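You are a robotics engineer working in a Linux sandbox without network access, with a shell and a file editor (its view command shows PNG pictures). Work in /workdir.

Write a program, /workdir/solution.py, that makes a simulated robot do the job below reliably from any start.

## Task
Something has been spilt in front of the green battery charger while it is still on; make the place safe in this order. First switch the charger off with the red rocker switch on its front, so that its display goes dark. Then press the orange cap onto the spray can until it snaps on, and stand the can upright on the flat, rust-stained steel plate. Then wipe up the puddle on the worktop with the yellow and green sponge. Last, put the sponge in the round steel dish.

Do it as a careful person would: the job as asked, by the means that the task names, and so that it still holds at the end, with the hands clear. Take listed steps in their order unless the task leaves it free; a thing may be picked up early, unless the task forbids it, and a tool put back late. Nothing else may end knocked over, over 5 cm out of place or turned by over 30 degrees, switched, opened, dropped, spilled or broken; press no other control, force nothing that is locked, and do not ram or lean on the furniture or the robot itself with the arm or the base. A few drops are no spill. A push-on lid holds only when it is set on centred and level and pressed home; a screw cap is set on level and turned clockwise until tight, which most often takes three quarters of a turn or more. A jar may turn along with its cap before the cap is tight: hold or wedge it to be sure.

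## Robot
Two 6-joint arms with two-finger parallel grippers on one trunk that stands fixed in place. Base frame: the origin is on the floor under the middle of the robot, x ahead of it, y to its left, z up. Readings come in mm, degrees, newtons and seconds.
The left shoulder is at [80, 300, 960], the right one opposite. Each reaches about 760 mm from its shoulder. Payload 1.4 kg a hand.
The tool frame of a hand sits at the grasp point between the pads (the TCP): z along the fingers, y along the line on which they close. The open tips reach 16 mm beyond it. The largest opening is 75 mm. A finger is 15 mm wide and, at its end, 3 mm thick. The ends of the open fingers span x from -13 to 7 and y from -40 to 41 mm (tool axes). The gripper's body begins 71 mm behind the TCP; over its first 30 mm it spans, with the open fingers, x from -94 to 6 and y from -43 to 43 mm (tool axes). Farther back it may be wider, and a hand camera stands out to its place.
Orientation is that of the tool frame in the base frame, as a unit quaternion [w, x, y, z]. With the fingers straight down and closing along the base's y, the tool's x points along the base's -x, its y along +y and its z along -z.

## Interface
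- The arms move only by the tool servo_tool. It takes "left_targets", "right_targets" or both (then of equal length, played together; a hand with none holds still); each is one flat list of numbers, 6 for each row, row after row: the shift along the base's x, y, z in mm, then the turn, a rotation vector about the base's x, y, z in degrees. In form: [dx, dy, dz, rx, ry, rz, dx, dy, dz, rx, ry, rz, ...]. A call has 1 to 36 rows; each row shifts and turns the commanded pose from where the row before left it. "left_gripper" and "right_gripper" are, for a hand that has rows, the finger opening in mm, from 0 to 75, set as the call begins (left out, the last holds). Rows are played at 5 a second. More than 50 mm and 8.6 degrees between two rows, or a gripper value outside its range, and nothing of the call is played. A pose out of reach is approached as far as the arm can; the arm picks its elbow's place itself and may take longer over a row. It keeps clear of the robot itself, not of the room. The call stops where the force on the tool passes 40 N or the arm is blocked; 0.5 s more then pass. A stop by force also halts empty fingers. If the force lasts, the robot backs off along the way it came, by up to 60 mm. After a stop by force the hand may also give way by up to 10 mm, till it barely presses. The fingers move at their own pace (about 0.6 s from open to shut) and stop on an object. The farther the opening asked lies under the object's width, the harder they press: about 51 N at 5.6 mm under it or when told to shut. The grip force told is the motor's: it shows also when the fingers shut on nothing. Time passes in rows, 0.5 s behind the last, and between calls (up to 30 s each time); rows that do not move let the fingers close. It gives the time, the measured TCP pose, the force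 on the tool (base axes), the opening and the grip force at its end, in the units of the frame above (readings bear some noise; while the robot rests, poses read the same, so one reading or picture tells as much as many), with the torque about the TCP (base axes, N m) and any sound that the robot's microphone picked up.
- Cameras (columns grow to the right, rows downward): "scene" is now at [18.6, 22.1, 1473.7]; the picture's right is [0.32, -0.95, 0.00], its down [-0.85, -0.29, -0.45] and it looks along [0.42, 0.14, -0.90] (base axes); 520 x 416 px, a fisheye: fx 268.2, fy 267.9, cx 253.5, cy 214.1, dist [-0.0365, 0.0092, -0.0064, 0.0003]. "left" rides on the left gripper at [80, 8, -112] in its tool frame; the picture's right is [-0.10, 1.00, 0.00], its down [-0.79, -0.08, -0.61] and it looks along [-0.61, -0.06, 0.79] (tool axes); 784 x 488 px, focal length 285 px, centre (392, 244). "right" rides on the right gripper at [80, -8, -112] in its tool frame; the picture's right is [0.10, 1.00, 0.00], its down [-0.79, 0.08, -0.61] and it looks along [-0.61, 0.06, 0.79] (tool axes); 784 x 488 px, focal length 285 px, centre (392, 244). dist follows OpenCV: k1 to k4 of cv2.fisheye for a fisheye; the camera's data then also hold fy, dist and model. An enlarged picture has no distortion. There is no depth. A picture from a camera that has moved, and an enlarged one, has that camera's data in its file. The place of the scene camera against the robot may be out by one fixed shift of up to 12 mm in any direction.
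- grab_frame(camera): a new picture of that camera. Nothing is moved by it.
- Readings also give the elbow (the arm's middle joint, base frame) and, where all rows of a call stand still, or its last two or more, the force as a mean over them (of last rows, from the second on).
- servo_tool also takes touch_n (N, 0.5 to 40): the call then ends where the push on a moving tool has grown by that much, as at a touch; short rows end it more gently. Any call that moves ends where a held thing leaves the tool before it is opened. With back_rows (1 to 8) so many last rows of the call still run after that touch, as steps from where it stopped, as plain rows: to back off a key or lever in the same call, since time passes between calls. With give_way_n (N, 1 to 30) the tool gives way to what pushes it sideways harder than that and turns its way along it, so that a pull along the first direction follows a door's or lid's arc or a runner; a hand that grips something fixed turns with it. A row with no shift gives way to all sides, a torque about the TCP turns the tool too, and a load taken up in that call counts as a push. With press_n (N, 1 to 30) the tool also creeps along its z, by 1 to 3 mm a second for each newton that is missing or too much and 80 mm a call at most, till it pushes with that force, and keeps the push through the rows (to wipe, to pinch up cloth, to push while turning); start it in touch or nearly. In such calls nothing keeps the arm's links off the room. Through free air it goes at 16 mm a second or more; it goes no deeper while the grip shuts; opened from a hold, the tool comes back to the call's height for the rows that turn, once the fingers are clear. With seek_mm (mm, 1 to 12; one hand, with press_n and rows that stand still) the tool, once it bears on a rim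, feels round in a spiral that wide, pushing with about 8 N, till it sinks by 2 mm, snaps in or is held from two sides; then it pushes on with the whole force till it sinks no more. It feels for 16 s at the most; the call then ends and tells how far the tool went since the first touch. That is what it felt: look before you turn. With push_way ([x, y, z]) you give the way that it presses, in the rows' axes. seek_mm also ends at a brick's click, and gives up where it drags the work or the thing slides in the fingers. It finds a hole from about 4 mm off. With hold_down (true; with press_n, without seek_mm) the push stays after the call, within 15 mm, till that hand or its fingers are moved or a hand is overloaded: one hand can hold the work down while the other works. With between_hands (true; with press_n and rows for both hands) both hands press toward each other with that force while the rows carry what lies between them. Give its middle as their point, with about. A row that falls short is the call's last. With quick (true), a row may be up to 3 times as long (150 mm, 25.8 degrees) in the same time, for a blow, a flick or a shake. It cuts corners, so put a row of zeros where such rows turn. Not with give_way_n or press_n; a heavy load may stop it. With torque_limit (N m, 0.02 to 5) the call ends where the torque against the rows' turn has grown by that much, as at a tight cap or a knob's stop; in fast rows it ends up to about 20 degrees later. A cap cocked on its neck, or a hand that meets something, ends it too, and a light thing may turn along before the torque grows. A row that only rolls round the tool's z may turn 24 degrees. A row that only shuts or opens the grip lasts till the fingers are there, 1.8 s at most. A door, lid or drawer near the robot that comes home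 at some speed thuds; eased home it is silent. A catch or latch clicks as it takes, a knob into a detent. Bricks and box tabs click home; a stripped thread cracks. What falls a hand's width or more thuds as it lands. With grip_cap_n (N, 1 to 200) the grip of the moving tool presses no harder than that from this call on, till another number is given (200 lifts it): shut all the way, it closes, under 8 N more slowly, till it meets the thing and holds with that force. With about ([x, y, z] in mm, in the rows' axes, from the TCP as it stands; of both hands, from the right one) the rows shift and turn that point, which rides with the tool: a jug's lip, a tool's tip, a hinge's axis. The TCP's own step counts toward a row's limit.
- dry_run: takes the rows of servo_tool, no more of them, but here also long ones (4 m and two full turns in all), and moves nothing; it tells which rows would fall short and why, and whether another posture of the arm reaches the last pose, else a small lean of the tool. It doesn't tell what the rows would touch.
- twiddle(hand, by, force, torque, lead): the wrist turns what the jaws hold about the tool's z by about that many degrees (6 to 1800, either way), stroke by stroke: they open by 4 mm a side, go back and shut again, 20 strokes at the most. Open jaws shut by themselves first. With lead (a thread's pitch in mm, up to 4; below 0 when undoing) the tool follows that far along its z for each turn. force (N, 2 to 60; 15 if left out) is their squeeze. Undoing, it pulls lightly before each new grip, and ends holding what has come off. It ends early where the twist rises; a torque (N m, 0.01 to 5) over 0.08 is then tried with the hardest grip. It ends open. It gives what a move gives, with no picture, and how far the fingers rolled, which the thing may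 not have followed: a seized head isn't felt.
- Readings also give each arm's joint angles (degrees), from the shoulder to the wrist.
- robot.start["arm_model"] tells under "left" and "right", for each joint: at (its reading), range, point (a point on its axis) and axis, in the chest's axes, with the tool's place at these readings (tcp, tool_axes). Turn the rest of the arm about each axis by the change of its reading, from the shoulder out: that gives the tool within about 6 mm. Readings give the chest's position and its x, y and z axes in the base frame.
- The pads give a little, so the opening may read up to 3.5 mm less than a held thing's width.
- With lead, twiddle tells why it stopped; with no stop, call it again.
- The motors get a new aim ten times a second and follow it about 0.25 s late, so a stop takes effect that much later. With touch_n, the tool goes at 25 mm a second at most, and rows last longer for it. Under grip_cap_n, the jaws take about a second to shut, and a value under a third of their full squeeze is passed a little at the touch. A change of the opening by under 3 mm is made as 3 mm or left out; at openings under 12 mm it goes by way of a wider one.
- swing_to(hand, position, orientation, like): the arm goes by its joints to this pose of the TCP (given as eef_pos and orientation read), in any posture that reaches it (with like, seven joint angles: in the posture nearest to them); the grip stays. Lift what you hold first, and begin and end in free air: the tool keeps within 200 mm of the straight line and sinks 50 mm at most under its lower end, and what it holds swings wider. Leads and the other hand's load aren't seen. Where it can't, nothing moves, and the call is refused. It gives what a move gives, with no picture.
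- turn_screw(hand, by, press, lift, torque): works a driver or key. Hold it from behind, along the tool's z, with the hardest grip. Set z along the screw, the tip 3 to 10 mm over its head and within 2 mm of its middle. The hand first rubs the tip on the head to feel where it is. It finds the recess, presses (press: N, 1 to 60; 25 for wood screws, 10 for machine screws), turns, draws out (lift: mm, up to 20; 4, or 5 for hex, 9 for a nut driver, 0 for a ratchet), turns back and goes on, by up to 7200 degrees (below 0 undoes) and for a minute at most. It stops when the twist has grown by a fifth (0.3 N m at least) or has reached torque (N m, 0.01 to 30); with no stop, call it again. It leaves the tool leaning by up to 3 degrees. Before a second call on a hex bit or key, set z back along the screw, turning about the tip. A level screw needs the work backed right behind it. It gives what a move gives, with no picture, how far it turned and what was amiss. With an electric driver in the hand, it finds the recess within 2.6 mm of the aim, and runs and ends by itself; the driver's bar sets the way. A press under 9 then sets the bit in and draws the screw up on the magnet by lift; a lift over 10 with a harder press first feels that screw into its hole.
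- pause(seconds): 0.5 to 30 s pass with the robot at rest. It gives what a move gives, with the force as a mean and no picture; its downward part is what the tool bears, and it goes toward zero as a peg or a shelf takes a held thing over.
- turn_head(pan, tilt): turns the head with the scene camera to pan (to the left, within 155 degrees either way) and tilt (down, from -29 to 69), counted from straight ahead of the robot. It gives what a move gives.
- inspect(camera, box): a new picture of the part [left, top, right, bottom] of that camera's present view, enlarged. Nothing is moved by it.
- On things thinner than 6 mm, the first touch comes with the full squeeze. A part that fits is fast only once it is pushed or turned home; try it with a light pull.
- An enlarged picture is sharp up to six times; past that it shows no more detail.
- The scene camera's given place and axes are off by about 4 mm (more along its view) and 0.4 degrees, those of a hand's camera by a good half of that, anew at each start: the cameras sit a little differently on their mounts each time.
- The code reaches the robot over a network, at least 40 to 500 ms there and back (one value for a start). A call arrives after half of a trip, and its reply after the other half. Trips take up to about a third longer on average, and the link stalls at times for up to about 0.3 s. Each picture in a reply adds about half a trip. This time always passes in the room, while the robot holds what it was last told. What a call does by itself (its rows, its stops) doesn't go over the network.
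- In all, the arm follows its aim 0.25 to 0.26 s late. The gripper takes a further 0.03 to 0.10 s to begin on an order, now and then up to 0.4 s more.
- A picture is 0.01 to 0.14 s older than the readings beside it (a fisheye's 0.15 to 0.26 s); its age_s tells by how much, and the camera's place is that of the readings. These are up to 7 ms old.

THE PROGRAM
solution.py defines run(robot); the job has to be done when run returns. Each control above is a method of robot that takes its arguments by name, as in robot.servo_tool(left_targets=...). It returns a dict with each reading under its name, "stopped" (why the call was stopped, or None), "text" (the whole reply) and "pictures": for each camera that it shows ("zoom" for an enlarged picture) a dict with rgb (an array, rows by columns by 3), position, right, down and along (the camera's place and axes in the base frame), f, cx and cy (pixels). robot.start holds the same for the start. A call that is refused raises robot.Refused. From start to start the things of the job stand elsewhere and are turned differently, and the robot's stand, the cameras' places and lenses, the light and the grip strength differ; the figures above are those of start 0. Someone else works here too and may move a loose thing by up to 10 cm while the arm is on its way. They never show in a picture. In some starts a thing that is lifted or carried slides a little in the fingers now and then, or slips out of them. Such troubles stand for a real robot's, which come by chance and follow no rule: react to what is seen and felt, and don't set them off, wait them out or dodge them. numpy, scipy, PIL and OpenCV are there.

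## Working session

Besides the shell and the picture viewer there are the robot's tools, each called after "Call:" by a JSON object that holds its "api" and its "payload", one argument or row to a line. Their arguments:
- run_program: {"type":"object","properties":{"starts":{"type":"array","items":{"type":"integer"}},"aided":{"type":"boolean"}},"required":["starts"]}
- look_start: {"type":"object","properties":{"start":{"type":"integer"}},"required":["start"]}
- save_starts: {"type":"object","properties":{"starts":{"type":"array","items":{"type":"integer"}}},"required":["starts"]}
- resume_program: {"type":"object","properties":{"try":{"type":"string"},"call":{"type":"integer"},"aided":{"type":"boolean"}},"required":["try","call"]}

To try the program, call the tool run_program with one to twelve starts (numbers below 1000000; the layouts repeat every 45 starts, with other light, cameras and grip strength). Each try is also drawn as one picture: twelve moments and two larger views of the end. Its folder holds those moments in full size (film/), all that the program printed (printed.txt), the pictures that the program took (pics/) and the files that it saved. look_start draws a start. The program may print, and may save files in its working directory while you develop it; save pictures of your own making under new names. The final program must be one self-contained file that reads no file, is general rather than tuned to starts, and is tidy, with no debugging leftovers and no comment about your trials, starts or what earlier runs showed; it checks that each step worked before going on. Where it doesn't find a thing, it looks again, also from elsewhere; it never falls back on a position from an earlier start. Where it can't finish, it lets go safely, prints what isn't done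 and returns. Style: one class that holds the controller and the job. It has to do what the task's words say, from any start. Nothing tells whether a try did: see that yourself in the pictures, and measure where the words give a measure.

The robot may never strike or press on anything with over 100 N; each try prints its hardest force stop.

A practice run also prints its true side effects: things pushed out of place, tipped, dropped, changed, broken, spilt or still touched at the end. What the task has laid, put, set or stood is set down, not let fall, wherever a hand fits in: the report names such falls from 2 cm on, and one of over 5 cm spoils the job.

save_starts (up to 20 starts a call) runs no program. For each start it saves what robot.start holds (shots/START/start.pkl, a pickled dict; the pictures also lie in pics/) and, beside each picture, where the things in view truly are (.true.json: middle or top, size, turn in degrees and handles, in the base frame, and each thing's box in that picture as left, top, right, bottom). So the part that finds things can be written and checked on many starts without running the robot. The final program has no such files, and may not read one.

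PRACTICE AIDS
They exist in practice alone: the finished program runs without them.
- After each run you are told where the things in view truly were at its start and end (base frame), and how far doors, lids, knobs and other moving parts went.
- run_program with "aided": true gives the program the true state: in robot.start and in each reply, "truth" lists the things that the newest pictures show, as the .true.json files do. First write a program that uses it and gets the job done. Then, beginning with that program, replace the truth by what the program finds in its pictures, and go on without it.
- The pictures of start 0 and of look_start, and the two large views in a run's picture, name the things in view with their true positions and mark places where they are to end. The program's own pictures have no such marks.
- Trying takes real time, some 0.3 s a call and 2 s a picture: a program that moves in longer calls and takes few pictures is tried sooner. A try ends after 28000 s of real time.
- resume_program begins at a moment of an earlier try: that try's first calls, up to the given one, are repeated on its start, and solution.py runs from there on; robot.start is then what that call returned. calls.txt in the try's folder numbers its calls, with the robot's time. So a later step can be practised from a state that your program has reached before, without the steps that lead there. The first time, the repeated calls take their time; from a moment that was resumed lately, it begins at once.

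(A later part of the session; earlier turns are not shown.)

```bash
cd /workdir; wc -l dev/*.py; cat dev/build.sh; cat dev/p0_head.py dev/p1_geom.py
```

```text
    18 dev/an1.py
    17 dev/an10.py
    11 dev/an11.py
    12 dev/an12.py
     4 dev/an13.py
    25 dev/an2.py
    16 dev/an3.py
    19 dev/an4.py
    56 dev/an5.py
    31 dev/an6.py
    24 dev/an7.py
    21 dev/an8.py
    14 dev/an9.py
    70 dev/base.py
    72 dev/dbg.py
    22 dev/e1.py
    29 dev/e2.py
    12 dev/e3.py
    14 dev/e4.py
    30 dev/e5.py
    16 dev/e6.py
    12 dev/e7.py
     9 dev/ed.py
     8 dev/fake.py
    13 dev/lib.py
   435 dev/old_p6.py
    30 dev/p0_head.py
    66 dev/p1_geom.py
   194 dev/p2_vis.py
    11 dev/p3_shapes.py
   117 dev/p4_arm.py
   123 dev/p5_find.py
   693 dev/p6_job.py
    14 dev/soft.py
    14 dev/sum.py
  2272 total
#!/bin/bash
cd /workdir/dev; cat p0_head.py p1_geom.py p2_vis.py p3_shapes.py p4_arm.py p5_find.py p6_job.py "$@" > ../solution.py; python3 -m pyflakes ../solution.py 2>/dev/null; python3 -c "exec(open('../solution.py').read())"
import contextlib

import cv2
import numpy as np
from scipy.ndimage import uniform_filter1d
from scipy.spatial.transform import Rotation

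UP = np.array([0.0, 0.0, 1.0])
SIDE = {"left": 1.0, "right": -1.0}

# From the wrist to the shoulder: N m per radian, and the degrees by which friction makes a joint trail.
JOINT_STIFFNESS = np.array([10, 10, 10, 80, 80, 80])
JOINT_LAG = np.array([0.25, 0.3, 0.45, 0.45, 0.4, 0.18])
BIAS_LIMIT = np.array([16, 16, 20, 3, 3, 3])

# The things' sizes in mm; heights count from the worktop.
WORKTOP = 910.0
CAP_RADIUS, CAP_HEIGHT, CAP_GRIP, CAP_SEAT = 32.0, 45.5, 29.0, 130.5
CAN_RADIUS, CAN_HEIGHT, BAND_TOP = 32.1, 162.0, 126.0
CAN_GRIP, CAN_WEIGHT = 114.0, 1.4
CHARGER_SIZE, ROCKER_PLACE = (150.0, 220.0, 132.0), np.array([-85.0, -60.0, 69.0])
PLATE_SIZE = (150.0, 110.0, 12.0)
SPONGE_SIZE, SPONGE_SEAM, SPONGE_GRIP = (94.0, 64.0, 32.0), 25.0, 21.0
DISH_RADIUS, DISH_HEIGHT, DISH_FLOOR = 74.0, 42.0, 14.0

# Hue, its spread and the least saturation of each colour.
COLOURS = {"orange": (22, 12, 0.5), "red": (-2, 16, 0.4), "teal": (168, 26, 0.18),
           "green": (132, 42, 0.055), "yellow": (51, 16, 0.33), "wood": (29, 16, 0.45),
           "rust": (6, 20, 0.18), "steel": (225, 70, 0.035), "glow": (-10, 22, 0.15)}

# ---------------------------------------------------------------- geometry

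def unit(v):
    v = np.asarray(v, float)
    return v / np.maximum(np.linalg.norm(v, axis=-1, keepdims=True), 1e-9)


def turn(vector):
    """Rotation matrix of a rotation vector in degrees."""
    return Rotation.from_rotvec(vector, degrees=True).as_matrix()


def turn_between(old, new):
    """Rotation vector, in degrees, that takes one set of axes to another."""
    return Rotation.from_matrix(new @ old.T).as_rotvec(degrees=True)


def step_between(old, new):
    """The shift and the turn from one pose to another, as one row."""
    return np.r_[new[0] - old[0], turn_between(old[1], new[1])]


def swing(old, new):
    """The least rotation that takes one direction to another."""
    axis = np.cross(unit(old), unit(new))
    return turn(unit(axis) * np.degrees(np.arctan2(np.linalg.norm(axis), unit(old) @ unit(new))))


def heading(v):
    return float(np.degrees(np.arctan2(v[1], v[0])))


def level(angle):
    """Horizontal unit vector with this heading."""
    return np.array([np.cos(np.radians(angle)), np.sin(np.radians(angle)), 0.0])


def wrap(angle, period=360.0):
    return (angle + period / 2) % period - period / 2


def apart(a, b):
    """Horizontal distance."""
    return float(np.hypot(a[0] - b[0], a[1] - b[1]))


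def tool_axes(bearing, lean, roll=0.0):
    """Tool frame whose fingers lean out of straight down towards a bearing."""
    return turn([0, 0, bearing]) @ turn([0, -lean, 0]) @ np.diag([-1.0, 1, -1]) @ turn([0, 0, roll])


def ring(radius, height, count=48):
    angle = np.arange(count) * 2 * np.pi / count
    return np.c_[radius * np.cos(angle), radius * np.sin(angle), np.full(count, float(height))]


def rounded_rectangle(length, width, corner, height):
    arc = ring(corner, height, 24)
    middle = np.sign(ring(1, 0, 24) @ turn([0, 0, 1]).T) * [length / 2 - corner, width / 2 - corner, 0]
    return arc + middle


def grid(*ranges):
    return np.stack(np.meshgrid(*ranges, indexing="ij"), -1).reshape(-1, len(ranges)).astype(float)
```

```bash
cd /workdir; cat dev/p4_arm.py dev/p5_find.py
```

```text
# ---------------------------------------------------------------- reach and clearance

def arm_foot(hand):
    return np.array([60.0, 300.0 * SIDE[hand], 960.0])


def arm_posture(hand, places, axes):
    """Wrist, wrist pitch joint and elbow for tool poses, and the room left to the joints' limits."""
    foot = arm_foot(hand)
    wrist = places + axes @ [-44.0, 0.0, -166.4]
    out = unit((wrist - foot) * [1, 1, 0])
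    across, fingers = np.cross(UP, out), axes[..., 2]
    sideways = np.sum(fingers * across, -1, keepdims=True)
    link = unit(fingers - sideways * across)
    pitch_joint, shoulder = wrist - 74 * link, foot + 20 * out
    ahead, above = np.sum((pitch_joint - shoulder) * out, -1), pitch_joint[..., 2] - foot[2]
    span = np.hypot(ahead, above)
    upper = np.arctan2(ahead, above) - np.arccos(np.clip((264 ** 2 + span ** 2 - 252.2 ** 2) / (528 * span), -1, 1))
    elbow = shoulder + 264 * (out * np.sin(upper)[..., None] + UP * np.cos(upper)[..., None])
    forearm = pitch_joint - elbow
    bend = wrap(np.degrees(np.arctan2(np.sum(link * out, -1), link[..., 2])
                           - np.arctan2(np.sum(forearm * out, -1), forearm[..., 2])) - 13.76)
    roll = np.degrees(np.arccos(np.clip(np.sum(np.cross(across, link) * axes[..., 0], -1), -1, 1)))
    room = np.min([516 - span, span - 150, 2 * (88 - np.abs(bend)), 2 * (118 - roll),
                   2 * (80 - np.degrees(np.arcsin(np.abs(sideways[..., 0]).clip(0, 1))))], 0)
    return wrist, pitch_joint, elbow, room


def arm_joints(hand, place, axes):
    """A point on each joint's axis and the axes, from the wrist to the shoulder."""
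    wrist, pitch_joint, elbow, _ = arm_posture(hand, place, axes)
    out = unit((wrist - arm_foot(hand)) * [1, 1, 0])
    across = np.cross(UP, out)
    return (np.array([wrist, wrist, pitch_joint, elbow, arm_foot(hand) + 20 * out, arm_foot(hand)]),
            np.array([axes[:, 2], np.cross(across, unit(wrist - pitch_joint)), across, across, across, UP]))


def joint_turns(hand, old, new):
    """About how many degrees each joint turns between two near poses."""
    pivots, lines = arm_joints(hand, *old)
    rates = np.c_[np.radians(np.cross(lines, old[0] - pivots)), lines]
    return np.linalg.lstsq(rates.T, step_between(old, new), rcond=1e-3)[0]


def aim_for(hand, place, axes, force, senses):
    """The pose to command so that the soft joints, turning in these senses, hold a pose while it exerts a force."""
    pivots, lines = arm_joints(hand, place, axes)
    torques = np.sum(np.cross(place - pivots, force) * lines, 1) / 1000
    for pivot, line, lead in zip(pivots, lines, np.degrees(torques / JOINT_STIFFNESS) + senses * JOINT_LAG):
        place, axes = pivot + turn(lead * line) @ (place - pivot), turn(lead * line) @ axes
    return place, axes


def hand_spheres(hand, opening):
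    """Rows of x, y, z and radius, in tool axes, that cover the fingers, the body and the camera."""
    spheres = []
    for z, back, thick in ((13, -3, 3), (0, -13, 4), (-15, -21, 8), (-30, -33, 13), (-45, -52, 18), (-60, -88, 22)):
        for x in np.linspace(back + thick / 2, 6 - thick / 2, 2 + int(-back / 25)):
            spheres += [(x, side * (opening + thick) / 2, z, thick / 2) for side in (-1, 1)]
    spheres += [(x, y, z, 10) for x in (-84, -57, -31, -4) for y in (-34, -11, 11, 34) for z in (-80, -95)]
    spheres += [(-44, 0, -125, 36), (-44, 0, -166, 46), (83, 8 * SIDE[hand], -116, 16)]
    spheres += [(x, 5 * SIDE[hand], -122, 7) for x in (0, 15, 30, 45, 60)]
    return np.array(spheres, float)


def solid(middle, height, radius=0.0, size=(0.0, 0.0), yaw=0.0):
    """An upright obstacle on the worktop: a rectangle widened all round by a radius."""
    return np.array([middle[0], middle[1], 0.0]), turn([0, 0, yaw]), np.array(size) / 2, radius, WORKTOP + height


def distance_to(obstacle, points):
    middle, axes, half, radius, top = obstacle
    outside = np.abs(((points - middle) @ axes)[..., :2]) - half
    flat = np.linalg.norm(np.maximum(outside, 0), axis=-1) + np.minimum(outside.max(-1), 0) - radius
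    above = points[..., 2] - top
    return np.hypot(np.maximum(flat, 0), np.maximum(above, 0)) + np.minimum(np.maximum(flat, above), 0)


def in_sight(eye, points, obstacles, margin):
    """Which points no obstacle hides from an eye."""
    free, ways = np.ones(points.shape[:-1], bool), unit(eye - points)
    for obstacle in obstacles:
        near = free & (distance_to(obstacle, points) < 300)
        for length in range(0, 280, 10):
            free[near] = distance_to(obstacle, points[near] + length * ways[near]) > margin
            near &= free
    return free


def clearance(hand, places, axes, spheres, obstacles):
    """For each tool pose, the least gap of the hand and the forearm to the obstacles."""
    wrist, pitch_joint, elbow, _ = arm_posture(hand, places, axes)
    links = [pitch_joint + share * (elbow - pitch_joint) for share in (0, 0.2, 0.4, 0.6)] + [(wrist + pitch_joint) / 2]
    points = np.concatenate([places[:, None] + spheres[:, :3] @ axes.swapaxes(1, 2), np.stack(links, 1)], 1)
    radii = np.r_[spheres[:, 3], np.full(len(links), 42.0)]
    return np.min([np.min(distance_to(obstacle, points) - radii, 1) for obstacle in obstacles], 0)


def between(start, goal, count):
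    """Poses on the straight way from one pose to another, the first left out."""
    share = np.arange(1, count + 1)[:, None] / count
    return start[0] + share * (goal[0] - start[0]), turn(share * turn_between(start[1], goal[1])) @ start[1]


def solids_of(name, place, yaw):
    """The obstacles that stand for a thing."""
    shapes = {"charger": [(CHARGER_SIZE[2] + 3, 0, CHARGER_SIZE[:2]), (174, 8, (0, 120))],
              "can": [(140, 33), (CAN_HEIGHT, 18)], "cap": [(CAP_HEIGHT, 33)],
              "capped can": [(CAP_SEAT + CAP_HEIGHT, 33)],
              "plate": [(PLATE_SIZE[2], 0, PLATE_SIZE[:2])], "sponge": [(SPONGE_SIZE[2], 0, SPONGE_SIZE[:2])],
              "dish": [(DISH_HEIGHT, DISH_RADIUS + 1)]}
    return [solid(place, *shape, yaw=yaw) for shape in shapes.get(name, [])]


def parking(hand):
    return np.array([240.0, 520 * SIDE[hand], 1110.0]), tool_axes(50 * SIDE[hand], 55)

# ---------------------------------------------------------------- finding things from above

def pixels_for(pic, area):
    """How many pixels an area in square mm covers at the worktop's distance."""
    return area * (pic["f"] / 850) ** 2


def in_work_area(points):
    return (points[..., 0] > 330) & (points[..., 0] < 900) & (np.abs(points[..., 1]) < 620)


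def standing(pic, colour, area, height):
    """For each patch of a colour in the work area, its points put at a height over the worktop."""
    patches = [at_height(pic, blob, WORKTOP + height) - height * UP for blob in blobs(pic[colour], pixels_for(pic, area))]
    return [patch for patch in patches if in_work_area(patch.mean(0))][:6]


def fit_standing(pic, outline, place, yaw=0.0, span=20, turns=0.01):
    steps = np.arange(-span, span + 1, 2.5)
    found, axes, share = fit(pic, outline, place, turn([0, 0, yaw]), grid(steps, steps, [0]), (20, 20, 3, 0.01, 0.01, turns))
    return at_height(pic, project(pic, found), place[2]), axes, share * (abs(found[2] - place[2]) < 35)


def coverage(pic, colour, points):
    return float(np.mean(sample(pic[colour], project(pic, points))))


def best_of(fits, least):
    """The best borne out of some fits that lie in the work area, if it is good enough."""
    return max((found for found in fits if found[2] >= least and in_work_area(found[0])),
               key=lambda found: found[2], default=None)


def spot_cap(pic, height=0.0):
    fits = [fit_standing(pic, cap_outline, patch.mean(0) + height * UP)
            for patch in standing(pic, "orange", 1200, height + CAP_HEIGHT / 2)]
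    whole = [found for found in fits if coverage(pic, "orange", found[0] + CAP_SHAPE * [0.7, 0.7, 1]) > 0.8]
    return best_of([(place - height * UP, axes, share) for place, axes, share in whole], 0.65)


def spot_capped_can(pic):
    return spot_cap(pic, CAP_SEAT)


def spot_can(pic):
    fits = []
    for patch in standing(pic, "orange", 120, BAND_TOP - 8):
        back = unit((patch.mean(0) - pic["position"]) * [1, 1, 0])
        found = fit_standing(pic, can_outline, patch.mean(0) + 20 * back, span=30)
        front = found[0] - CAN_RADIUS * back
        dome, belly = (np.linspace(*ends, 12)[:, None] * UP + front for ends in ((134, 150), (30, 85)))
        if coverage(pic, "orange", dome) < 0.3 and coverage(pic, "orange", belly) < 0.5:
            fits.append(found)
    return best_of(fits, 0.5)


def spot_charger(pic):
    fits = [fit_standing(pic, charger_outline, np.median(patch, 0), span=40, turns=15)
            for patch in standing(pic, "teal", 5000, CHARGER_SIZE[2])]
    return best_of(fits, 0.25)


def spot_plate(pic):
    fits = [fit_standing(pic, plate_outline, patch.mean(0), yaw, turns=10)
            for patch in standing(pic, "rust", 700, PLATE_SIZE[2])[:3] for yaw in range(-90, 90, 15)]
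    return best_of(fits, 0.4)


def spot_sponge(pic):
    fits = []
    for patch in standing(pic, "green", 1500, SPONGE_SIZE[2]):
        middle, size, angle = cv2.minAreaRect(np.float32(patch[:, :2]))
        fits.append(fit_standing(pic, sponge_outline, np.array([*middle, WORKTOP]), angle + 90 * (size[1] > size[0]), turns=15))
    return best_of(fits, 0.55)


def from_above(pic, layer, height, cell):
    """A layer of the picture as a map of a level plane, and the map's points."""
    ahead, aside = np.arange(330, 900, cell), np.arange(-640, 640, cell)
    points = grid(ahead, aside, [WORKTOP + height]).reshape(len(ahead), len(aside), 3)
    pixels = project(pic, points)
    return sample(pic[layer], pixels), points, in_picture(pic, pixels, 3)


def spot_dish(pic):
    """The dish is the one place with an edge all round a circle of its rim's size and grey metal inside."""
    value, points, seen = from_above(pic, "value", DISH_HEIGHT, 1.5)
    shade = np.log(value + 0.05)
    slope = [cv2.Sobel(shade, cv2.CV_32F, *way) / 8 for way in ((0, 1), (1, 0))]
    strength = np.hypot(*slope) + 1e-6
    weight = np.minimum(strength / 0.04, 1) * cv2.erode(np.uint8(seen), np.ones((5, 5))) / strength ** 2
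    x, y = np.mgrid[-55:56, -55:56] * 1.5
    rim = np.exp(-0.5 * ((np.hypot(x, y) - DISH_RADIUS) / 1.5) ** 2) / np.maximum(x * x + y * y, 1)
    rim /= np.sum(rim * (x * x + y * y))
    votes = sum(cv2.filter2D(np.float32(weight * a), -1, np.float32(rim * b), borderType=cv2.BORDER_CONSTANT) for a, b in (
        (slope[0] ** 2 - slope[1] ** 2, x * x - y * y), (2 * slope[0] * slope[1], 2 * x * y)))
    best = np.unravel_index(np.argmax(votes), votes.shape)
    inside = points[best] + ring(30, 0)
    if coverage(pic, "saturation", inside) > 0.3 and coverage(pic, "sponge", inside) < 0.2:
        return None
    return best_of([(points[best] - DISH_HEIGHT * UP, np.eye(3), float(votes[best]))], 0.55)


def spot_edge(pic):
    """How far ahead the worktop begins: where the wooden front gives way to the pale top."""
    wood, points, seen = from_above(pic, "wood", 0, 2.0)
    wood = cv2.blur(wood, (1, 9))
    drop = (wood[:-10] - wood[10:]) * seen[:-10] * seen[10:] * (points[:-10, :, 0] < 600)
    drop = drop.sum(1) / max(seen.sum(1).max(), 1)
    return float(points[np.argmax(drop) + 5, 0, 0]) if drop.max() > 0.3 else None


def wet_points(pic, obstacles):
    """Points of the worktop that are bluer and darker than the dry top round them."""
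    image, points, free = from_above(pic, "image", 0, 1.5)
    free[free] = in_sight(pic["position"], points[free], obstacles, 8)
    red, green, blue = np.log(cv2.blur(image, (3, 3)) + 0.02).transpose(2, 0, 1)
    free &= np.abs(green - np.median(green[free])) < 0.6
    tint = (green + blue) / 2 - red
    wet = np.float32(free & (tint - np.median(tint[free]) > 0.07) & (green - red - np.median((green - red)[free]) > 0.04))
    return [points[blob[:, 1], blob[:, 0]] for blob in blobs(cv2.morphologyEx(wet, cv2.MORPH_OPEN, np.ones((2, 2))), 8)]
```

```bash
cd /workdir; head -c 29000 dev/p6_job.py
```

```text
# ---------------------------------------------------------------- the controller and the job

OUTLINES = {"cap": cap_outline, "can": can_outline, "capped can": capped_can_outline, "rocker": rocker_outline,
            "charger": charger_outline, "plate": plate_outline, "sponge": sponge_outline}
SPOTTERS = {"charger": spot_charger, "can": spot_can, "cap": spot_cap, "capped can": spot_capped_can,
            "plate": spot_plate, "sponge": spot_sponge, "dish": spot_dish}
LOADS = {"cap": CAP_SHAPE[::9], "capped can": CAN_SHAPE[::9], "sponge": SPONGE_SHAPE[::3]}
# By how many degrees a picture may put a thing's lean right, where its outline tells little of that.
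TILT_SLACK = {"can": 1.0, "capped can": 0.4}
# The height of each thing's middle, and the radius of a ball that holds it.
BALLS = {"cap": (23, 42), "can": (85, 95), "capped can": (85, 95), "rocker": (0, 25), "charger": (66, 150),
         "plate": (6, 95), "sponge": (16, 60), "dish": (21, 80)}


class Job:
    """Makes the place safe. All poses are kept in the frame in which the scene camera sees the things."""

    def __init__(self, robot):
        self.robot, self.now = robot, robot.start
        self.things, self.edge, self.puddle = {}, None, None
        self.head_view, self.mounts = None, {}
        self.heard, self.snapped = "", False
        self.load, self.held = dict.fromkeys(SIDE), dict.fromkeys(SIDE)
        self.aim = {hand: self.reading(hand) for hand in SIDE}
        self.force = {hand: np.zeros(3) for hand in SIDE}
        self.senses = {hand: np.zeros(6) for hand in SIDE}
        self.bias = {hand: np.zeros(6) for hand in SIDE}
        self.shift = {hand: np.zeros(3) for hand in SIDE}
        self.skew = {hand: np.eye(3) for hand in SIDE}

    # ------------------------------------------------------------ moving

    def reading(self, hand):
        """The tool's pose as the motors tell it."""
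        w, x, y, z = self.now[hand + "_orientation"]
        return np.array(self.now[hand + "_eef_pos"], float), Rotation.from_quat([x, y, z, w]).as_matrix()

    def pose(self, hand):
        """The tool's pose, corrected by what its camera has seen."""
        place, axes = self.reading(hand)
        return place + self.shift[hand], self.skew[hand] @ axes

    def opening(self, hand):
        return self.now[hand + "_opening"]

    def servo(self, hand, rows, **options):
        """Plays rows of shifts and turns, and keeps track of the commanded pose."""
        self.now = self.robot.servo_tool(**{hand + "_targets": np.ravel(rows).tolist()}, **options)
        self.heard += str(self.now.get("heard", ""))
        for row in rows:
            self.aim[hand] = self.aim[hand][0] + row[:3], turn(row[3:]) @ self.aim[hand][1]
        if self.now["stopped"]:
            self.aim[hand], self.force[hand], self.senses[hand] = self.reading(hand), np.zeros(3), np.zeros(6)
            self.bias[hand] = np.zeros(6)
            if np.any(rows):
                raise RuntimeError(f"the {hand} arm was stopped ({self.now['stopped']})")

    def grip(self, hand, opening):
        self.servo(hand, np.zeros((5, 6)), **{hand + "_gripper": opening})

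    def follow(self, hand, path):
        """Leads the tool through poses, a row for each, exerting the force that goes with each."""
        old, aims, bias = self.reading(hand), [self.aim[hand]], self.bias[hand]
        for place, axes, force in path:
            new = place - self.shift[hand], self.skew[hand].T @ axes
            self.senses[hand] = np.clip(self.senses[hand] + joint_turns(hand, old, new) / 0.3, -1, 1)
            aims.append(aim_for(hand, new[0] + bias[:3], turn(bias[3:]) @ new[1], force, self.senses[hand]))
            old = new
        rows = []
        for old, new in zip(aims, aims[1:]):
            row = step_between(old, new)
            count = int(max(np.linalg.norm(row[:3]) / 45, np.linalg.norm(row[3:]) / 8)) + 1
            rows += [row / count] * count
        self.force[hand] = np.array(path[-1][2], float)
        for first in range(0, len(rows), 36):
            self.servo(hand, rows[first:first + 36])

    def line(self, hand, start, goal, step):
        """The straight path between two poses, by so many mm a row."""
        way = step_between(start, goal)
        count = int(max(np.linalg.norm(way[:3]), 4.2 * np.linalg.norm(way[3:])) / step) + 1
        return [(*pose, self.force[hand]) for pose in zip(*between(start, goal, count))]

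    def move(self, hand, place, axes=None, step=30.0):
        here = self.pose(hand)
        self.follow(hand, self.line(hand, here, (place, here[1] if axes is None else axes), step))

    def settle(self, hand, place, axes, way, within=1.8, step=15.0):
        """Comes to a pose along a direction; on a miss it comes again the same way, so that friction acts the same."""
        run_up = place - 14 * way, axes
        for _ in range(4):
            path = self.line(hand, self.pose(hand), run_up, step)
            self.follow(hand, path + self.line(hand, run_up, (place, axes), 6))
            miss = step_between(self.pose(hand), (place, axes))
            if np.linalg.norm(miss[:3]) < within and np.linalg.norm(miss[3:]) < 0.6 * within:
                return
            self.bias[hand] = np.clip(self.bias[hand] + 0.9 * miss, -BIAS_LIMIT, BIAS_LIMIT)
        if np.linalg.norm(miss[:3]) > within + 7:
            raise RuntimeError(f"the {hand} hand does not get to its place")

    def press(self, hand, way, depth, force):
        """Goes a few mm along a direction, builds up a force there without losing the pose, and eases off."""
        place, axes = self.pose(hand)
        path = [(place + d * way, axes, self.force[hand]) for d in np.linspace(0, depth, int(depth / 4) + 2)[1:]]
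        shares = np.r_[np.arange(1, 13) / 12, 1, 1, 1, np.arange(8)[::-1] / 8]
        starts = np.where(np.arange(len(shares)) < 12, 1 - shares, 0)[:, None] * self.force[hand]
        self.heard = ""
        self.follow(hand, path + [(place + depth * way, axes, f) for f in starts + shares[:, None] * force * way])

    def obstacles(self, *left_out):
        found = {"worktop": [solid([self.edge + 500, 0], 0, size=(1000, 3000))]}
        for name, (place, axes) in self.things.items():
            found[name] = solids_of(name, place, heading(axes[:, 0]))
        return [obstacle for name in found if name not in left_out for obstacle in found[name]]

    def spheres(self, hand):
        """Spheres in tool axes that cover the hand and what it holds."""
        spheres = hand_spheres(hand, self.opening(hand))
        if not self.load[hand]:
            return spheres
        points = self.held[hand][0] + LOADS[self.load[hand]] @ self.held[hand][1].T
        return np.vstack([spheres, np.c_[points, np.zeros(len(points))]])

    def room(self, hand, places, axes):
        return arm_posture(hand, places - self.shift[hand], axes)[3]

    def radial(self, hand, place):
        return heading(place - self.shift[hand] - arm_foot(hand))

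    def travel(self, hand, place, axes, step=30.0):
        """Goes to a pose by the way that keeps the hand and its load best clear of everything."""
        start, obstacles, spheres = self.pose(hand), self.obstacles(), self.spheres(hand)
        ways = [[start, (place, axes)]]
        for rise, back in grid([0, 30, 60, 100, 150, 200], [0] if self.load[hand] else [0, 50, 110]):
            top = max(start[0][2], place[2], min(start[0][2], place[2]) + rise)
            ways.append([start] + [(np.r_[p[:2], top] - back * unit(a[:, 2] * [1, 1, 0]), a)
                                   for p, a in (start, (place, axes))] + [(place, axes)])

        def cost(way):
            total = 0.0
            for first, second in zip(way, way[1:]):
                length = np.linalg.norm(second[0] - first[0]) + 2 * np.linalg.norm(turn_between(first[1], second[1]))
                places, frames = between(first, second, int(length / 15) + 1)
                tight = np.maximum(30 - clearance(hand, places, frames, spheres, obstacles), 0)
                short = np.maximum(5 - self.room(hand, places, frames), 0)
                total += length * (1 + np.mean((tight / 10) ** 4 + short ** 2))
            return total

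        for stop in min(ways, key=cost)[1:]:
            here = self.pose(hand)
            if np.linalg.norm(stop[0] - here[0]) > 8 or np.linalg.norm(turn_between(here[1], stop[1])) > 3:
                self.move(hand, *stop, step)
        if np.linalg.norm(step_between(self.pose(hand), (place, axes)) * [1, 1, 1, 2, 2, 2]) > 8:
            self.settle(hand, place, axes, np.zeros(3), 8)

    def unfold(self):
        """Brings both hands up from in front of the bench and out of the scene camera's view."""
        for hand, side in SIDE.items():
            self.move(hand, np.array([250, 300 * side, 1000]), tool_axes(0, 10))
            self.move(hand, *parking(hand))

    def park(self, hand):
        """Takes the hand out of the scene camera's view, keeping what it holds upright."""
        (place, axes), here = parking(hand), self.pose(hand)
        if self.load[hand]:
            axes = turn([0, 0, heading(axes[:, 1]) - heading(here[1][:, 1])]) @ here[1]
        if apart(place, here[0]) > 40:
            self.travel(hand, place, axes)

    # ------------------------------------------------------------ seeing

    def turn_head(self, pan, tilt):
        self.now = self.robot.turn_head(pan=pan, tilt=tilt)
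        self.head_view = self.robot.grab_frame(camera="scene")["pictures"]["scene"]

    def mount(self, hand):
        """A hand camera's whole view, in tool axes."""
        if hand not in self.mounts:
            place, axes = self.reading(hand)
            pic = self.robot.grab_frame(camera=hand)["pictures"][hand]
            self.mounts[hand] = carried(pic, axes.T, -axes.T @ place)
        return self.mounts[hand]

    def look(self, camera, middle, radius):
        """An enlarged picture of the ball round a point."""
        if camera == "scene":
            view = self.head_view
        else:
            place, axes = self.pose(camera)
            view = carried(self.mount(camera), axes, place)
        way = unit(middle - view["position"])
        across = unit(np.cross(view["down"], way))
        rim = project(view, middle + ring(radius, 0) @ np.array([across, np.cross(way, across), way]))
        size = np.array(view["rgb"].shape[1::-1])
        low = np.clip(rim.min(0), 0, size - 40)
        box = [int(v) for v in (*low, *np.clip(rim.max(0), low + 40, size))]
        pic = self.robot.inspect(camera=camera, box=box)["pictures"]["zoom"]
        if camera != "scene":
            pic = carried(pic, self.skew[camera], place - self.skew[camera] @ self.reading(camera)[0])
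        return develop(pic)

    def survey(self, *names):
        """Finds everything on the worktop anew; looks on, also from elsewhere, for the things named."""
        found = {}
        for pan, tilt in ((0, 45), (20, 35), (-20, 35)):
            self.turn_head(pan, tilt)
            for aside in (0, 340, -340):
                pic = self.look("scene", np.array([620, aside, WORKTOP + 40]), 260)
                self.edge = self.edge or spot_edge(pic)
                for name, spot in SPOTTERS.items():
                    seen = spot(pic)
                    if seen and (name not in found or seen[2] > found[name][2]):
                        found[name] = seen
            if self.edge and all(name in found for name in names):
                break
        self.things = {name: seen[:2] for name, seen in found.items()}
        for name in names:
            if name not in found:
                raise RuntimeError(f"the {name} is not to be seen")
        if not self.edge:
            raise RuntimeError("the worktop's edge is not to be seen")

    def raised(self, name, height):
        """Puts right the place of a thing that stands so high over the worktop."""
        (place, axes), eye = self.things[name], self.head_view["position"]
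        self.things[name] = place + (eye - place) * height / (eye[2] - place[2]), axes
        return self.things[name][0]

    def measure(self, pic, name, place, axes, span, least=0.55):
        """The pose of a thing in a hand camera's picture, sought within span mm of a guess."""
        tilt = TILT_SLACK.get(name, 3) * (1 if span > 12 else 0.4)
        steps = np.linspace(-span, span, min(int(span), 36) + 1)
        depths = steps[::9] if span > 20 else [0]
        way = unit(place + BALLS[name][0] * axes[:, 2] - pic["position"])
        across = unit(np.cross(pic["down"], way))
        shifts = grid(steps, steps, depths) @ np.array([across, np.cross(way, across), way])
        place, axes, share = fit(pic, OUTLINES[name], place, axes, shifts, (20, 20, 20, tilt, tilt, 3))
        if share < least:
            raise RuntimeError(f"the {name} is not where it was")
        return place, axes

    def register(self, hand, name, seen):
        """Corrects the hand's pose so that a thing which its camera has seen is where it is known to stand."""
        tool = self.pose(hand)[0]
        fix = np.eye(3) if name == "rocker" else swing(seen[1][:, 2], UP)
        self.skew[hand] = fix @ self.skew[hand]
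        self.shift[hand] = self.shift[hand] + self.things[name][0] - tool - fix @ (seen[0] - tool)
        self.things[name] = self.things[name][0], fix @ seen[1] if name == "sponge" else self.things[name][1]

    def sight(self, hand, name, span):
        place, axes = self.things[name]
        pic = self.look(hand, place + BALLS[name][0] * UP, BALLS[name][1] + span)
        self.register(hand, name, self.measure(pic, name, place, axes, span))

    # ------------------------------------------------------------ holding

    def gripping(self, hand):
        return self.opening(hand) > 15 and self.now[hand + "_grip_force"] > 2.5

    def take_up(self, hand, name, opening):
        """Shuts the fingers on a thing."""
        self.grip(hand, opening)
        if not self.gripping(hand):
            raise RuntimeError(f"the fingers did not shut on the {name}")
        self.load[hand] = name
        self.note_held(hand, self.things.pop(name))

    def note_held(self, hand, pose):
        place, axes = self.pose(hand)
        self.held[hand] = axes.T @ (pose[0] - place), axes.T @ pose[1]

    def held_pose(self, hand):
        place, axes = self.pose(hand)
        return place + axes @ self.held[hand][0], axes @ self.held[hand][1]

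    def check_held(self, hand, pic=None):
        """Makes sure that the load is still there, and measures how it lies in the fingers where that shows."""
        name, (place, axes) = self.load[hand], self.held_pose(hand)
        if not self.gripping(hand):
            raise RuntimeError(f"the {name} has slipped out of the fingers")
        if name != "sponge":
            pic = pic or self.look(hand, place + BALLS[name][0] * axes[:, 2], BALLS[name][1] + 14)
            with contextlib.suppress(RuntimeError):
                self.note_held(hand, self.measure(pic, name, place, axes, 14))

    def pose_for_held(self, hand, foot, yaw=0.0):
        """The tool's pose with which its load stands upright at a place, turned by so many degrees."""
        (place, axes), held = self.pose(hand), self.held_pose(hand)
        fix = turn([0, 0, yaw]) @ swing(held[1][:, 2], UP)
        return foot + fix @ (place - held[0]), fix @ axes

    def place_held(self, hand, foot, within, yaw=0.0):
        self.settle(hand, *self.pose_for_held(hand, foot, yaw), -UP, within, 12)

    def turn_outward(self, hand, place):
        """The turn about the vertical that makes the fingers point away from the shoulder at a place."""
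        return wrap(self.radial(hand, place) + 90 - heading(self.pose(hand)[1][:, 1]))

    def set_down(self, hand, foot):
        """Lowers the load until it bears on what is under it, lets it go and draws the hand away."""
        self.place_held(hand, foot + 10 * UP, 3.5)
        self.press(hand, -UP, 10, 2.5 if self.load[hand] == "capped can" else 1)
        self.release(hand)

    def release(self, hand):
        name, pose = self.load[hand], self.held_pose(hand)
        self.grip(hand, 75)
        self.load[hand], self.things[name] = None, pose
        place, axes = self.pose(hand)
        away = 50 * UP if name == "sponge" else -95 * unit(axes[:, 2] * [1, 1, 0])
        self.move(hand, place + away, step=12)

    def free_spots(self, near, radius, *left_out):
        """Dry places on the worktop with so much room round them, the nearest to a point first."""
        spots = grid(self.edge + np.arange(radius + 10, 240, 15), near[1] + np.arange(-150, 151, 15), [WORKTOP])
        gaps = [distance_to(obstacle, spots) for obstacle in self.obstacles("worktop", *left_out)]
        if self.puddle is not None:
            gaps.append(np.linalg.norm(spots[:, None] - self.puddle[::10], axis=2).min(1))
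        spots = spots[np.min(gaps, 0) > radius]
        return spots[np.argsort(np.linalg.norm((spots - near)[:, :2], axis=1))]

    # ------------------------------------------------------------ the charger

    def find_rocker(self):
        place, axes = self.things["charger"]
        place = place + axes @ ROCKER_PLACE
        steps = np.arange(-20, 21, 2.0)
        place, _, share = fit(self.look("scene", place, 70), rocker_outline, place, axes @ turn([0, 12, 0]),
                              grid([0], steps, steps) @ axes.T, (0.01, 20, 20, 0.01, 0.01, 0.01))
        if share < 0.4:
            raise RuntimeError("the rocker switch is not to be seen")
        self.things["rocker"] = place, axes @ turn([0, 12, 0])
        return place, axes

    def press_rocker(self, hand):
        """Presses the lower half of the rocker with the shut fingers."""
        rocker, front = self.find_rocker()
        inward, spot = front[:, 0], rocker + front @ [-2, 0, -10]
        choices = grid(np.arange(-20, 51, 5), np.arange(50, 86, 5), np.arange(-100, 101, 20))
        axes = front @ np.array([tool_axes(*choice) for choice in choices])
        fingers = axes[..., 2]
        stations = [spot + 4 * inward - 16 * fingers, spot - 10 * inward - 30 * fingers, spot - 76 * fingers]
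        spheres, obstacles = hand_spheres(hand, 0), self.obstacles("charger")
        gap = np.min([clearance(hand, places, axes, spheres, obstacles) for places in stations], 0)
        room = self.room(hand, stations[0], axes)
        score = np.minimum(np.minimum(gap, room), 30) - 0.02 * np.abs(choices[:, 2]) - 1000 * (fingers @ inward < 0.6)
        if score.max() < 3:
            raise RuntimeError("there is no free way to the rocker switch")
        axes = axes[np.argmax(score)]
        touching = spot - 16 * axes[:, 2]
        self.grip(hand, 0)
        self.travel(hand, touching - 120 * axes[:, 2], axes)
        self.sight(hand, "rocker", 36)
        self.settle(hand, touching - 60 * axes[:, 2], axes, axes[:, 2], 4)
        self.sight(hand, "rocker", 12)
        self.settle(hand, touching - 10 * inward, axes, inward)
        self.press(hand, inward, 15, 10)
        self.move(hand, touching - 20 * inward, axes)
        self.move(hand, touching - 100 * axes[:, 2], axes)

    def display_glow(self, hand):
        """How much of the display glows, seen from far to the left, where the can hides the least of it."""
        self.travel(hand, np.array([290.0, 570.0, 1100.0]), tool_axes(-15, 66))
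        self.grip(hand, 75)
        place, axes = self.things["charger"]
        pic = self.look(hand, place + BALLS["charger"][0] * UP, 250)
        seen = self.measure(pic, "charger", place, axes, 100, 0.25)
        free = in_sight(pic["position"], place + DIGITS @ axes.T, self.obstacles("charger"), 8)
        if free.mean() < 0.2:
            raise RuntimeError("the display is hidden")
        return coverage(pic, "glow", seen[0] + DIGITS[free] @ seen[1].T)

    def switch_off(self, hand="left"):
        self.survey("charger", "can", "cap")
        self.press_rocker(hand)
        if self.display_glow(hand) > 0.04:
            raise RuntimeError("the display is still lit")
        self.park(hand)

    # ------------------------------------------------------------ the can

    def take_cap(self, hand):
        """Takes the cap from the side, leaning so that the hand can also bring it over the can."""
        cap, can = self.things["cap"][0], self.things["can"][0]
        choices = grid(np.arange(-40, 61, 5), np.arange(44, 70, 2))
        axes = np.array([tool_axes(*choice) for choice in choices])
        hold, ahead = cap + CAP_GRIP * UP, unit(axes[..., 2] * [1, 1, 0])
        spheres = hand_spheres(hand, 75)
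        gap = np.min([clearance(hand, hold - back * ahead, axes, spheres, self.obstacles("cap", "worktop"))
                      for back in (0, 25, 50)], 0)
        ground = np.min([clearance(hand, hold - back * ahead, axes, spheres, self.obstacles(*self.things))
                         for back in (0, 50)], 0)
        over_can = np.array([tool_axes(self.radial(hand, can), lean) for lean in choices[:, 1]])
        room = np.minimum(self.room(hand, hold, axes), self.room(hand, can + (CAN_HEIGHT + 12 + CAP_GRIP) * UP, over_can))
        score = np.min([gap, 2 * ground, room], 0).clip(None, 25) - 0.01 * np.abs(choices[:, 0] - self.radial(hand, cap))
        best = np.argmax(score)
        if score[best] < 2:
            raise RuntimeError("there is no free way to the cap")
        axes, ahead = axes[best], ahead[best]
        self.grip(hand, 75)
        self.travel(hand, hold - 90 * ahead + 35 * UP, axes)
        self.sight(hand, "cap", 36)
        self.settle(hand, hold - 48 * ahead + 6 * UP, axes, ahead, 4)
        self.sight(hand, "cap", 12)
        self.settle(hand, hold, axes, ahead, step=10)
        self.sight(hand, "cap", 8)
        if np.linalg.norm(hold - self.pose(hand)[0]) > 2:
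            self.settle(hand, hold, axes, ahead)
        self.take_up(hand, "cap", 0)
        self.move(hand, hold + 25 * UP, step=10)
        self.check_held(hand)
        self.move(hand, hold + (CAN_HEIGHT + 16) * UP, step=20)

    def align_cap(self, hand, span):
        """Measures the held cap and the can in one picture; gives the height of the cap's rim on the can."""
        can = self.things["can"]
        pic = self.look(hand, can[0] + 125 * UP, 95 + span)
        self.check_held(hand, pic)
        self.register(hand, "can", self.measure(pic, "can", *can, span))
        return self.held_pose(hand)[0][2] - can[0][2]

    def snap_cap(self, hand):
        """Sets the held cap on the can, centred and level, and presses it until it snaps."""
        can = self.things["can"][0]
        before = can + (CAN_HEIGHT + 16) * UP - 45 * level(self.radial(hand, can))
        self.place_held(hand, before, 4, self.turn_outward(hand, can))
        self.align_cap(hand, 36)
        self.place_held(hand, can + (CAN_HEIGHT + 6) * UP, 3)
        self.align_cap(hand, 10)
        for force in (18, 22, 25):
            self.place_held(hand, can + (CAP_SEAT + 16) * UP, 2)
            self.align_cap(hand, 10)
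            self.place_held(hand, can + (CAP_SEAT + 9) * UP, 1.6)
            self.press(hand, -UP, 7, force)
            if "snap" in self.heard:
                break
        else:
            raise RuntimeError("the cap does not snap on")
        self.snapped = True
        self.release(hand)

    def cap_can(self, hand="left"):
        if not self.load[hand] and not self.snapped:
            self.survey("can", "cap")
            self.take_cap(hand)
        elif not self.snapped:
            self.survey("can")
            can = self.things["can"][0]
            before = can + (CAN_HEIGHT + 16) * UP - 45 * level(self.radial(hand, can))
            self.travel(hand, *self.pose_for_held(hand, before, self.turn_outward(hand, can)))
        if not self.snapped:
            self.snap_cap(hand)
            self.park(hand)
        self.survey("capped can")

    def take_can(self, hand):
        """Takes the capped can round its body, leaning so that the hand can also bring it over the plate."""
        can, plate = self.things["capped can"][0], self.things["plate"][0] + PLATE_SIZE[2] * UP
        choices = grid(np.arange(-30, 41, 5), np.arange(56, 71, 2))
        axes = np.array([tool_axes(*choice) for choice in choices])
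        hold, ahead = can + CAN_GRIP * UP, unit(axes[..., 2] * [1, 1, 0])
        gap = np.min([clearance(hand, hold - back * ahead, axes, hand_spheres(hand, 75), self.obstacles("capped can"))
                      for back in (0, 50)], 0)
        onward = np.array([tool_axes(self.radial(hand, plate), lean) for lean in choices[:, 1]])
        room = np.minimum(self.room(hand, hold + 50 * UP, axes), self.room(hand, plate + (CAN_GRIP + 50) * UP, onward))
        score = np.minimum(gap, room).clip(None, 25) - 0.02 * np.abs(choices - [self.radial(hand, can), 56]) @ [1, 5]
        best = np.argmax(score)
        if score[best] < 2:
            raise RuntimeError("there is no free way to the can")
        axes, ahead = axes[best], ahead[best]
        self.grip(hand, 75)
        self.travel(hand, hold - 100 * ahead, axes)
        self.sight(hand, "capped can", 36)
        self.settle(hand, hold - 52 * ahead, axes, ahead, 3)
        self.sight(hand, "capped can", 10)
        self.settle(hand, hold, axes, ahead, 2.2, 10)
        self.take_up(hand, "capped can", 0)
        place = self.pose(hand)[0]
        self.follow(hand, [(place, axes, share * CAN_WEIGHT * UP) for share in (0.5, 1)])
        self.settle(hand, place + 30 * UP, axes, np.zeros(3), 6, 6)

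    def stand_can(self, hand="left"):
        if self.load[hand]:
            self.survey("plate")
        else:
            self.survey("capped can", "plate")
            self.take_can(hand)
        plate = self.things["plate"]
        top = plate[0] + PLATE_SIZE[2] * UP
        self.check_held(hand)
        if apart(self.pose(hand)[0], top) > 260:
            self.travel(hand, *self.pose_for_held(hand, top + 18 * UP, self.turn_outward(hand, top)))
        self.place_held(hand, top + 18 * UP, 4, self.turn_outward(hand, top))
        self.check_held(hand)
        self.set_down(hand, top)
        self.park(hand)
        self.survey("capped can")
        self.things["plate"] = plate
        if apart(self.raised("capped can", PLATE_SIZE[2]), top) > 25:
            raise RuntimeError("the can is not on the plate")

    # ------------------------------------------------------------ the sponge

    def sponge_grasps(self, hand, sponge, choices):
        """Tool poses across a sponge's width, for rows of yaw, lean, side tilt and offset, and their merit."""
        place, angle = sponge[0], heading(sponge[1][:, 0])
        yaw, lean, tilt, offset = choices.T
        frames = (turn(np.outer(yaw + angle, UP)) @ turn(np.outer(tilt, [1, 0, 0]))
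                  @ turn(np.outer(-lean, [0, 1, 0])) @ tool_axes(0, 0))
        spheres, obstacles = hand_spheres(hand, 75), self.obstacles("sponge", "worktop")
        lowest = np.min((spheres[:, :3] @ frames.swapaxes(1, 2))[..., 2] - spheres[:, 3], 1)
        height = np.maximum(9 - lowest, SPONGE_GRIP)
        places = place + np.outer(offset, level(angle)) + np.outer(height, UP)
        merit = np.min([clearance(hand, places, frames, spheres, obstacles), self.room(hand, places, frames),
                        self.room(hand, places + 45 * UP, frames) + 8], 0).clip(None, 25)
        return places, frames, merit - np.abs(np.c_[tilt, wrap(yaw, 180), offset, height - SPONGE_GRIP]) @ [0.35, 0.25, 0.1, 2]

    def working_grasp(self, hand, sponge):
        """The best grasp with which the sponge, kept flat, can also be brought into the dish."""
        choices = grid([-8, 0, 8, 172, 180, 188], np.arange(40, 57, 2), [0], [-14, 0, 14])
        places, frames, merit = self.sponge_grasps(hand, sponge, choices)
        dish = self.things["dish"][0]
        onward = turn(np.outer(self.radial(hand, dish) - np.array([heading(f[:, 2]) for f in frames]), UP))
        over = dish + (onward @ (places - sponge[0])[..., None])[..., 0] + (DISH_HEIGHT + 12) * UP
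        merit = np.minimum(merit, self.room(hand, over, onward @ frames))
        return choices[np.argmax(merit)], merit.max()

    def plan_turn(self, hand):
        """A grasp, a place and a turn with which the sponge can be laid so that the hand can work with it."""
        sponge = self.things["sponge"]
        choices = grid(np.add.outer([0, 180], [-14, -7, 0, 7, 14]).ravel(), np.arange(-30, 55, 6),
                       [-15, -10, -5, 0, 5, 10, 15], [-18, 0, 18])
        merit = self.sponge_grasps(hand, sponge, choices)[2]
        choices = choices[np.argsort(-merit)[:60]]
        merit, plans = np.sort(merit)[::-1][:60], []
        for spot in self.free_spots(sponge[0], 62, "sponge")[:60:4]:
            for yaw in range(-90, 91, 15):
                laid = spot, turn([0, 0, yaw]) @ sponge[1]
                both = np.minimum(merit, self.sponge_grasps(hand, laid, choices)[2] + 3)
                worth = both.max() + min(self.work
```

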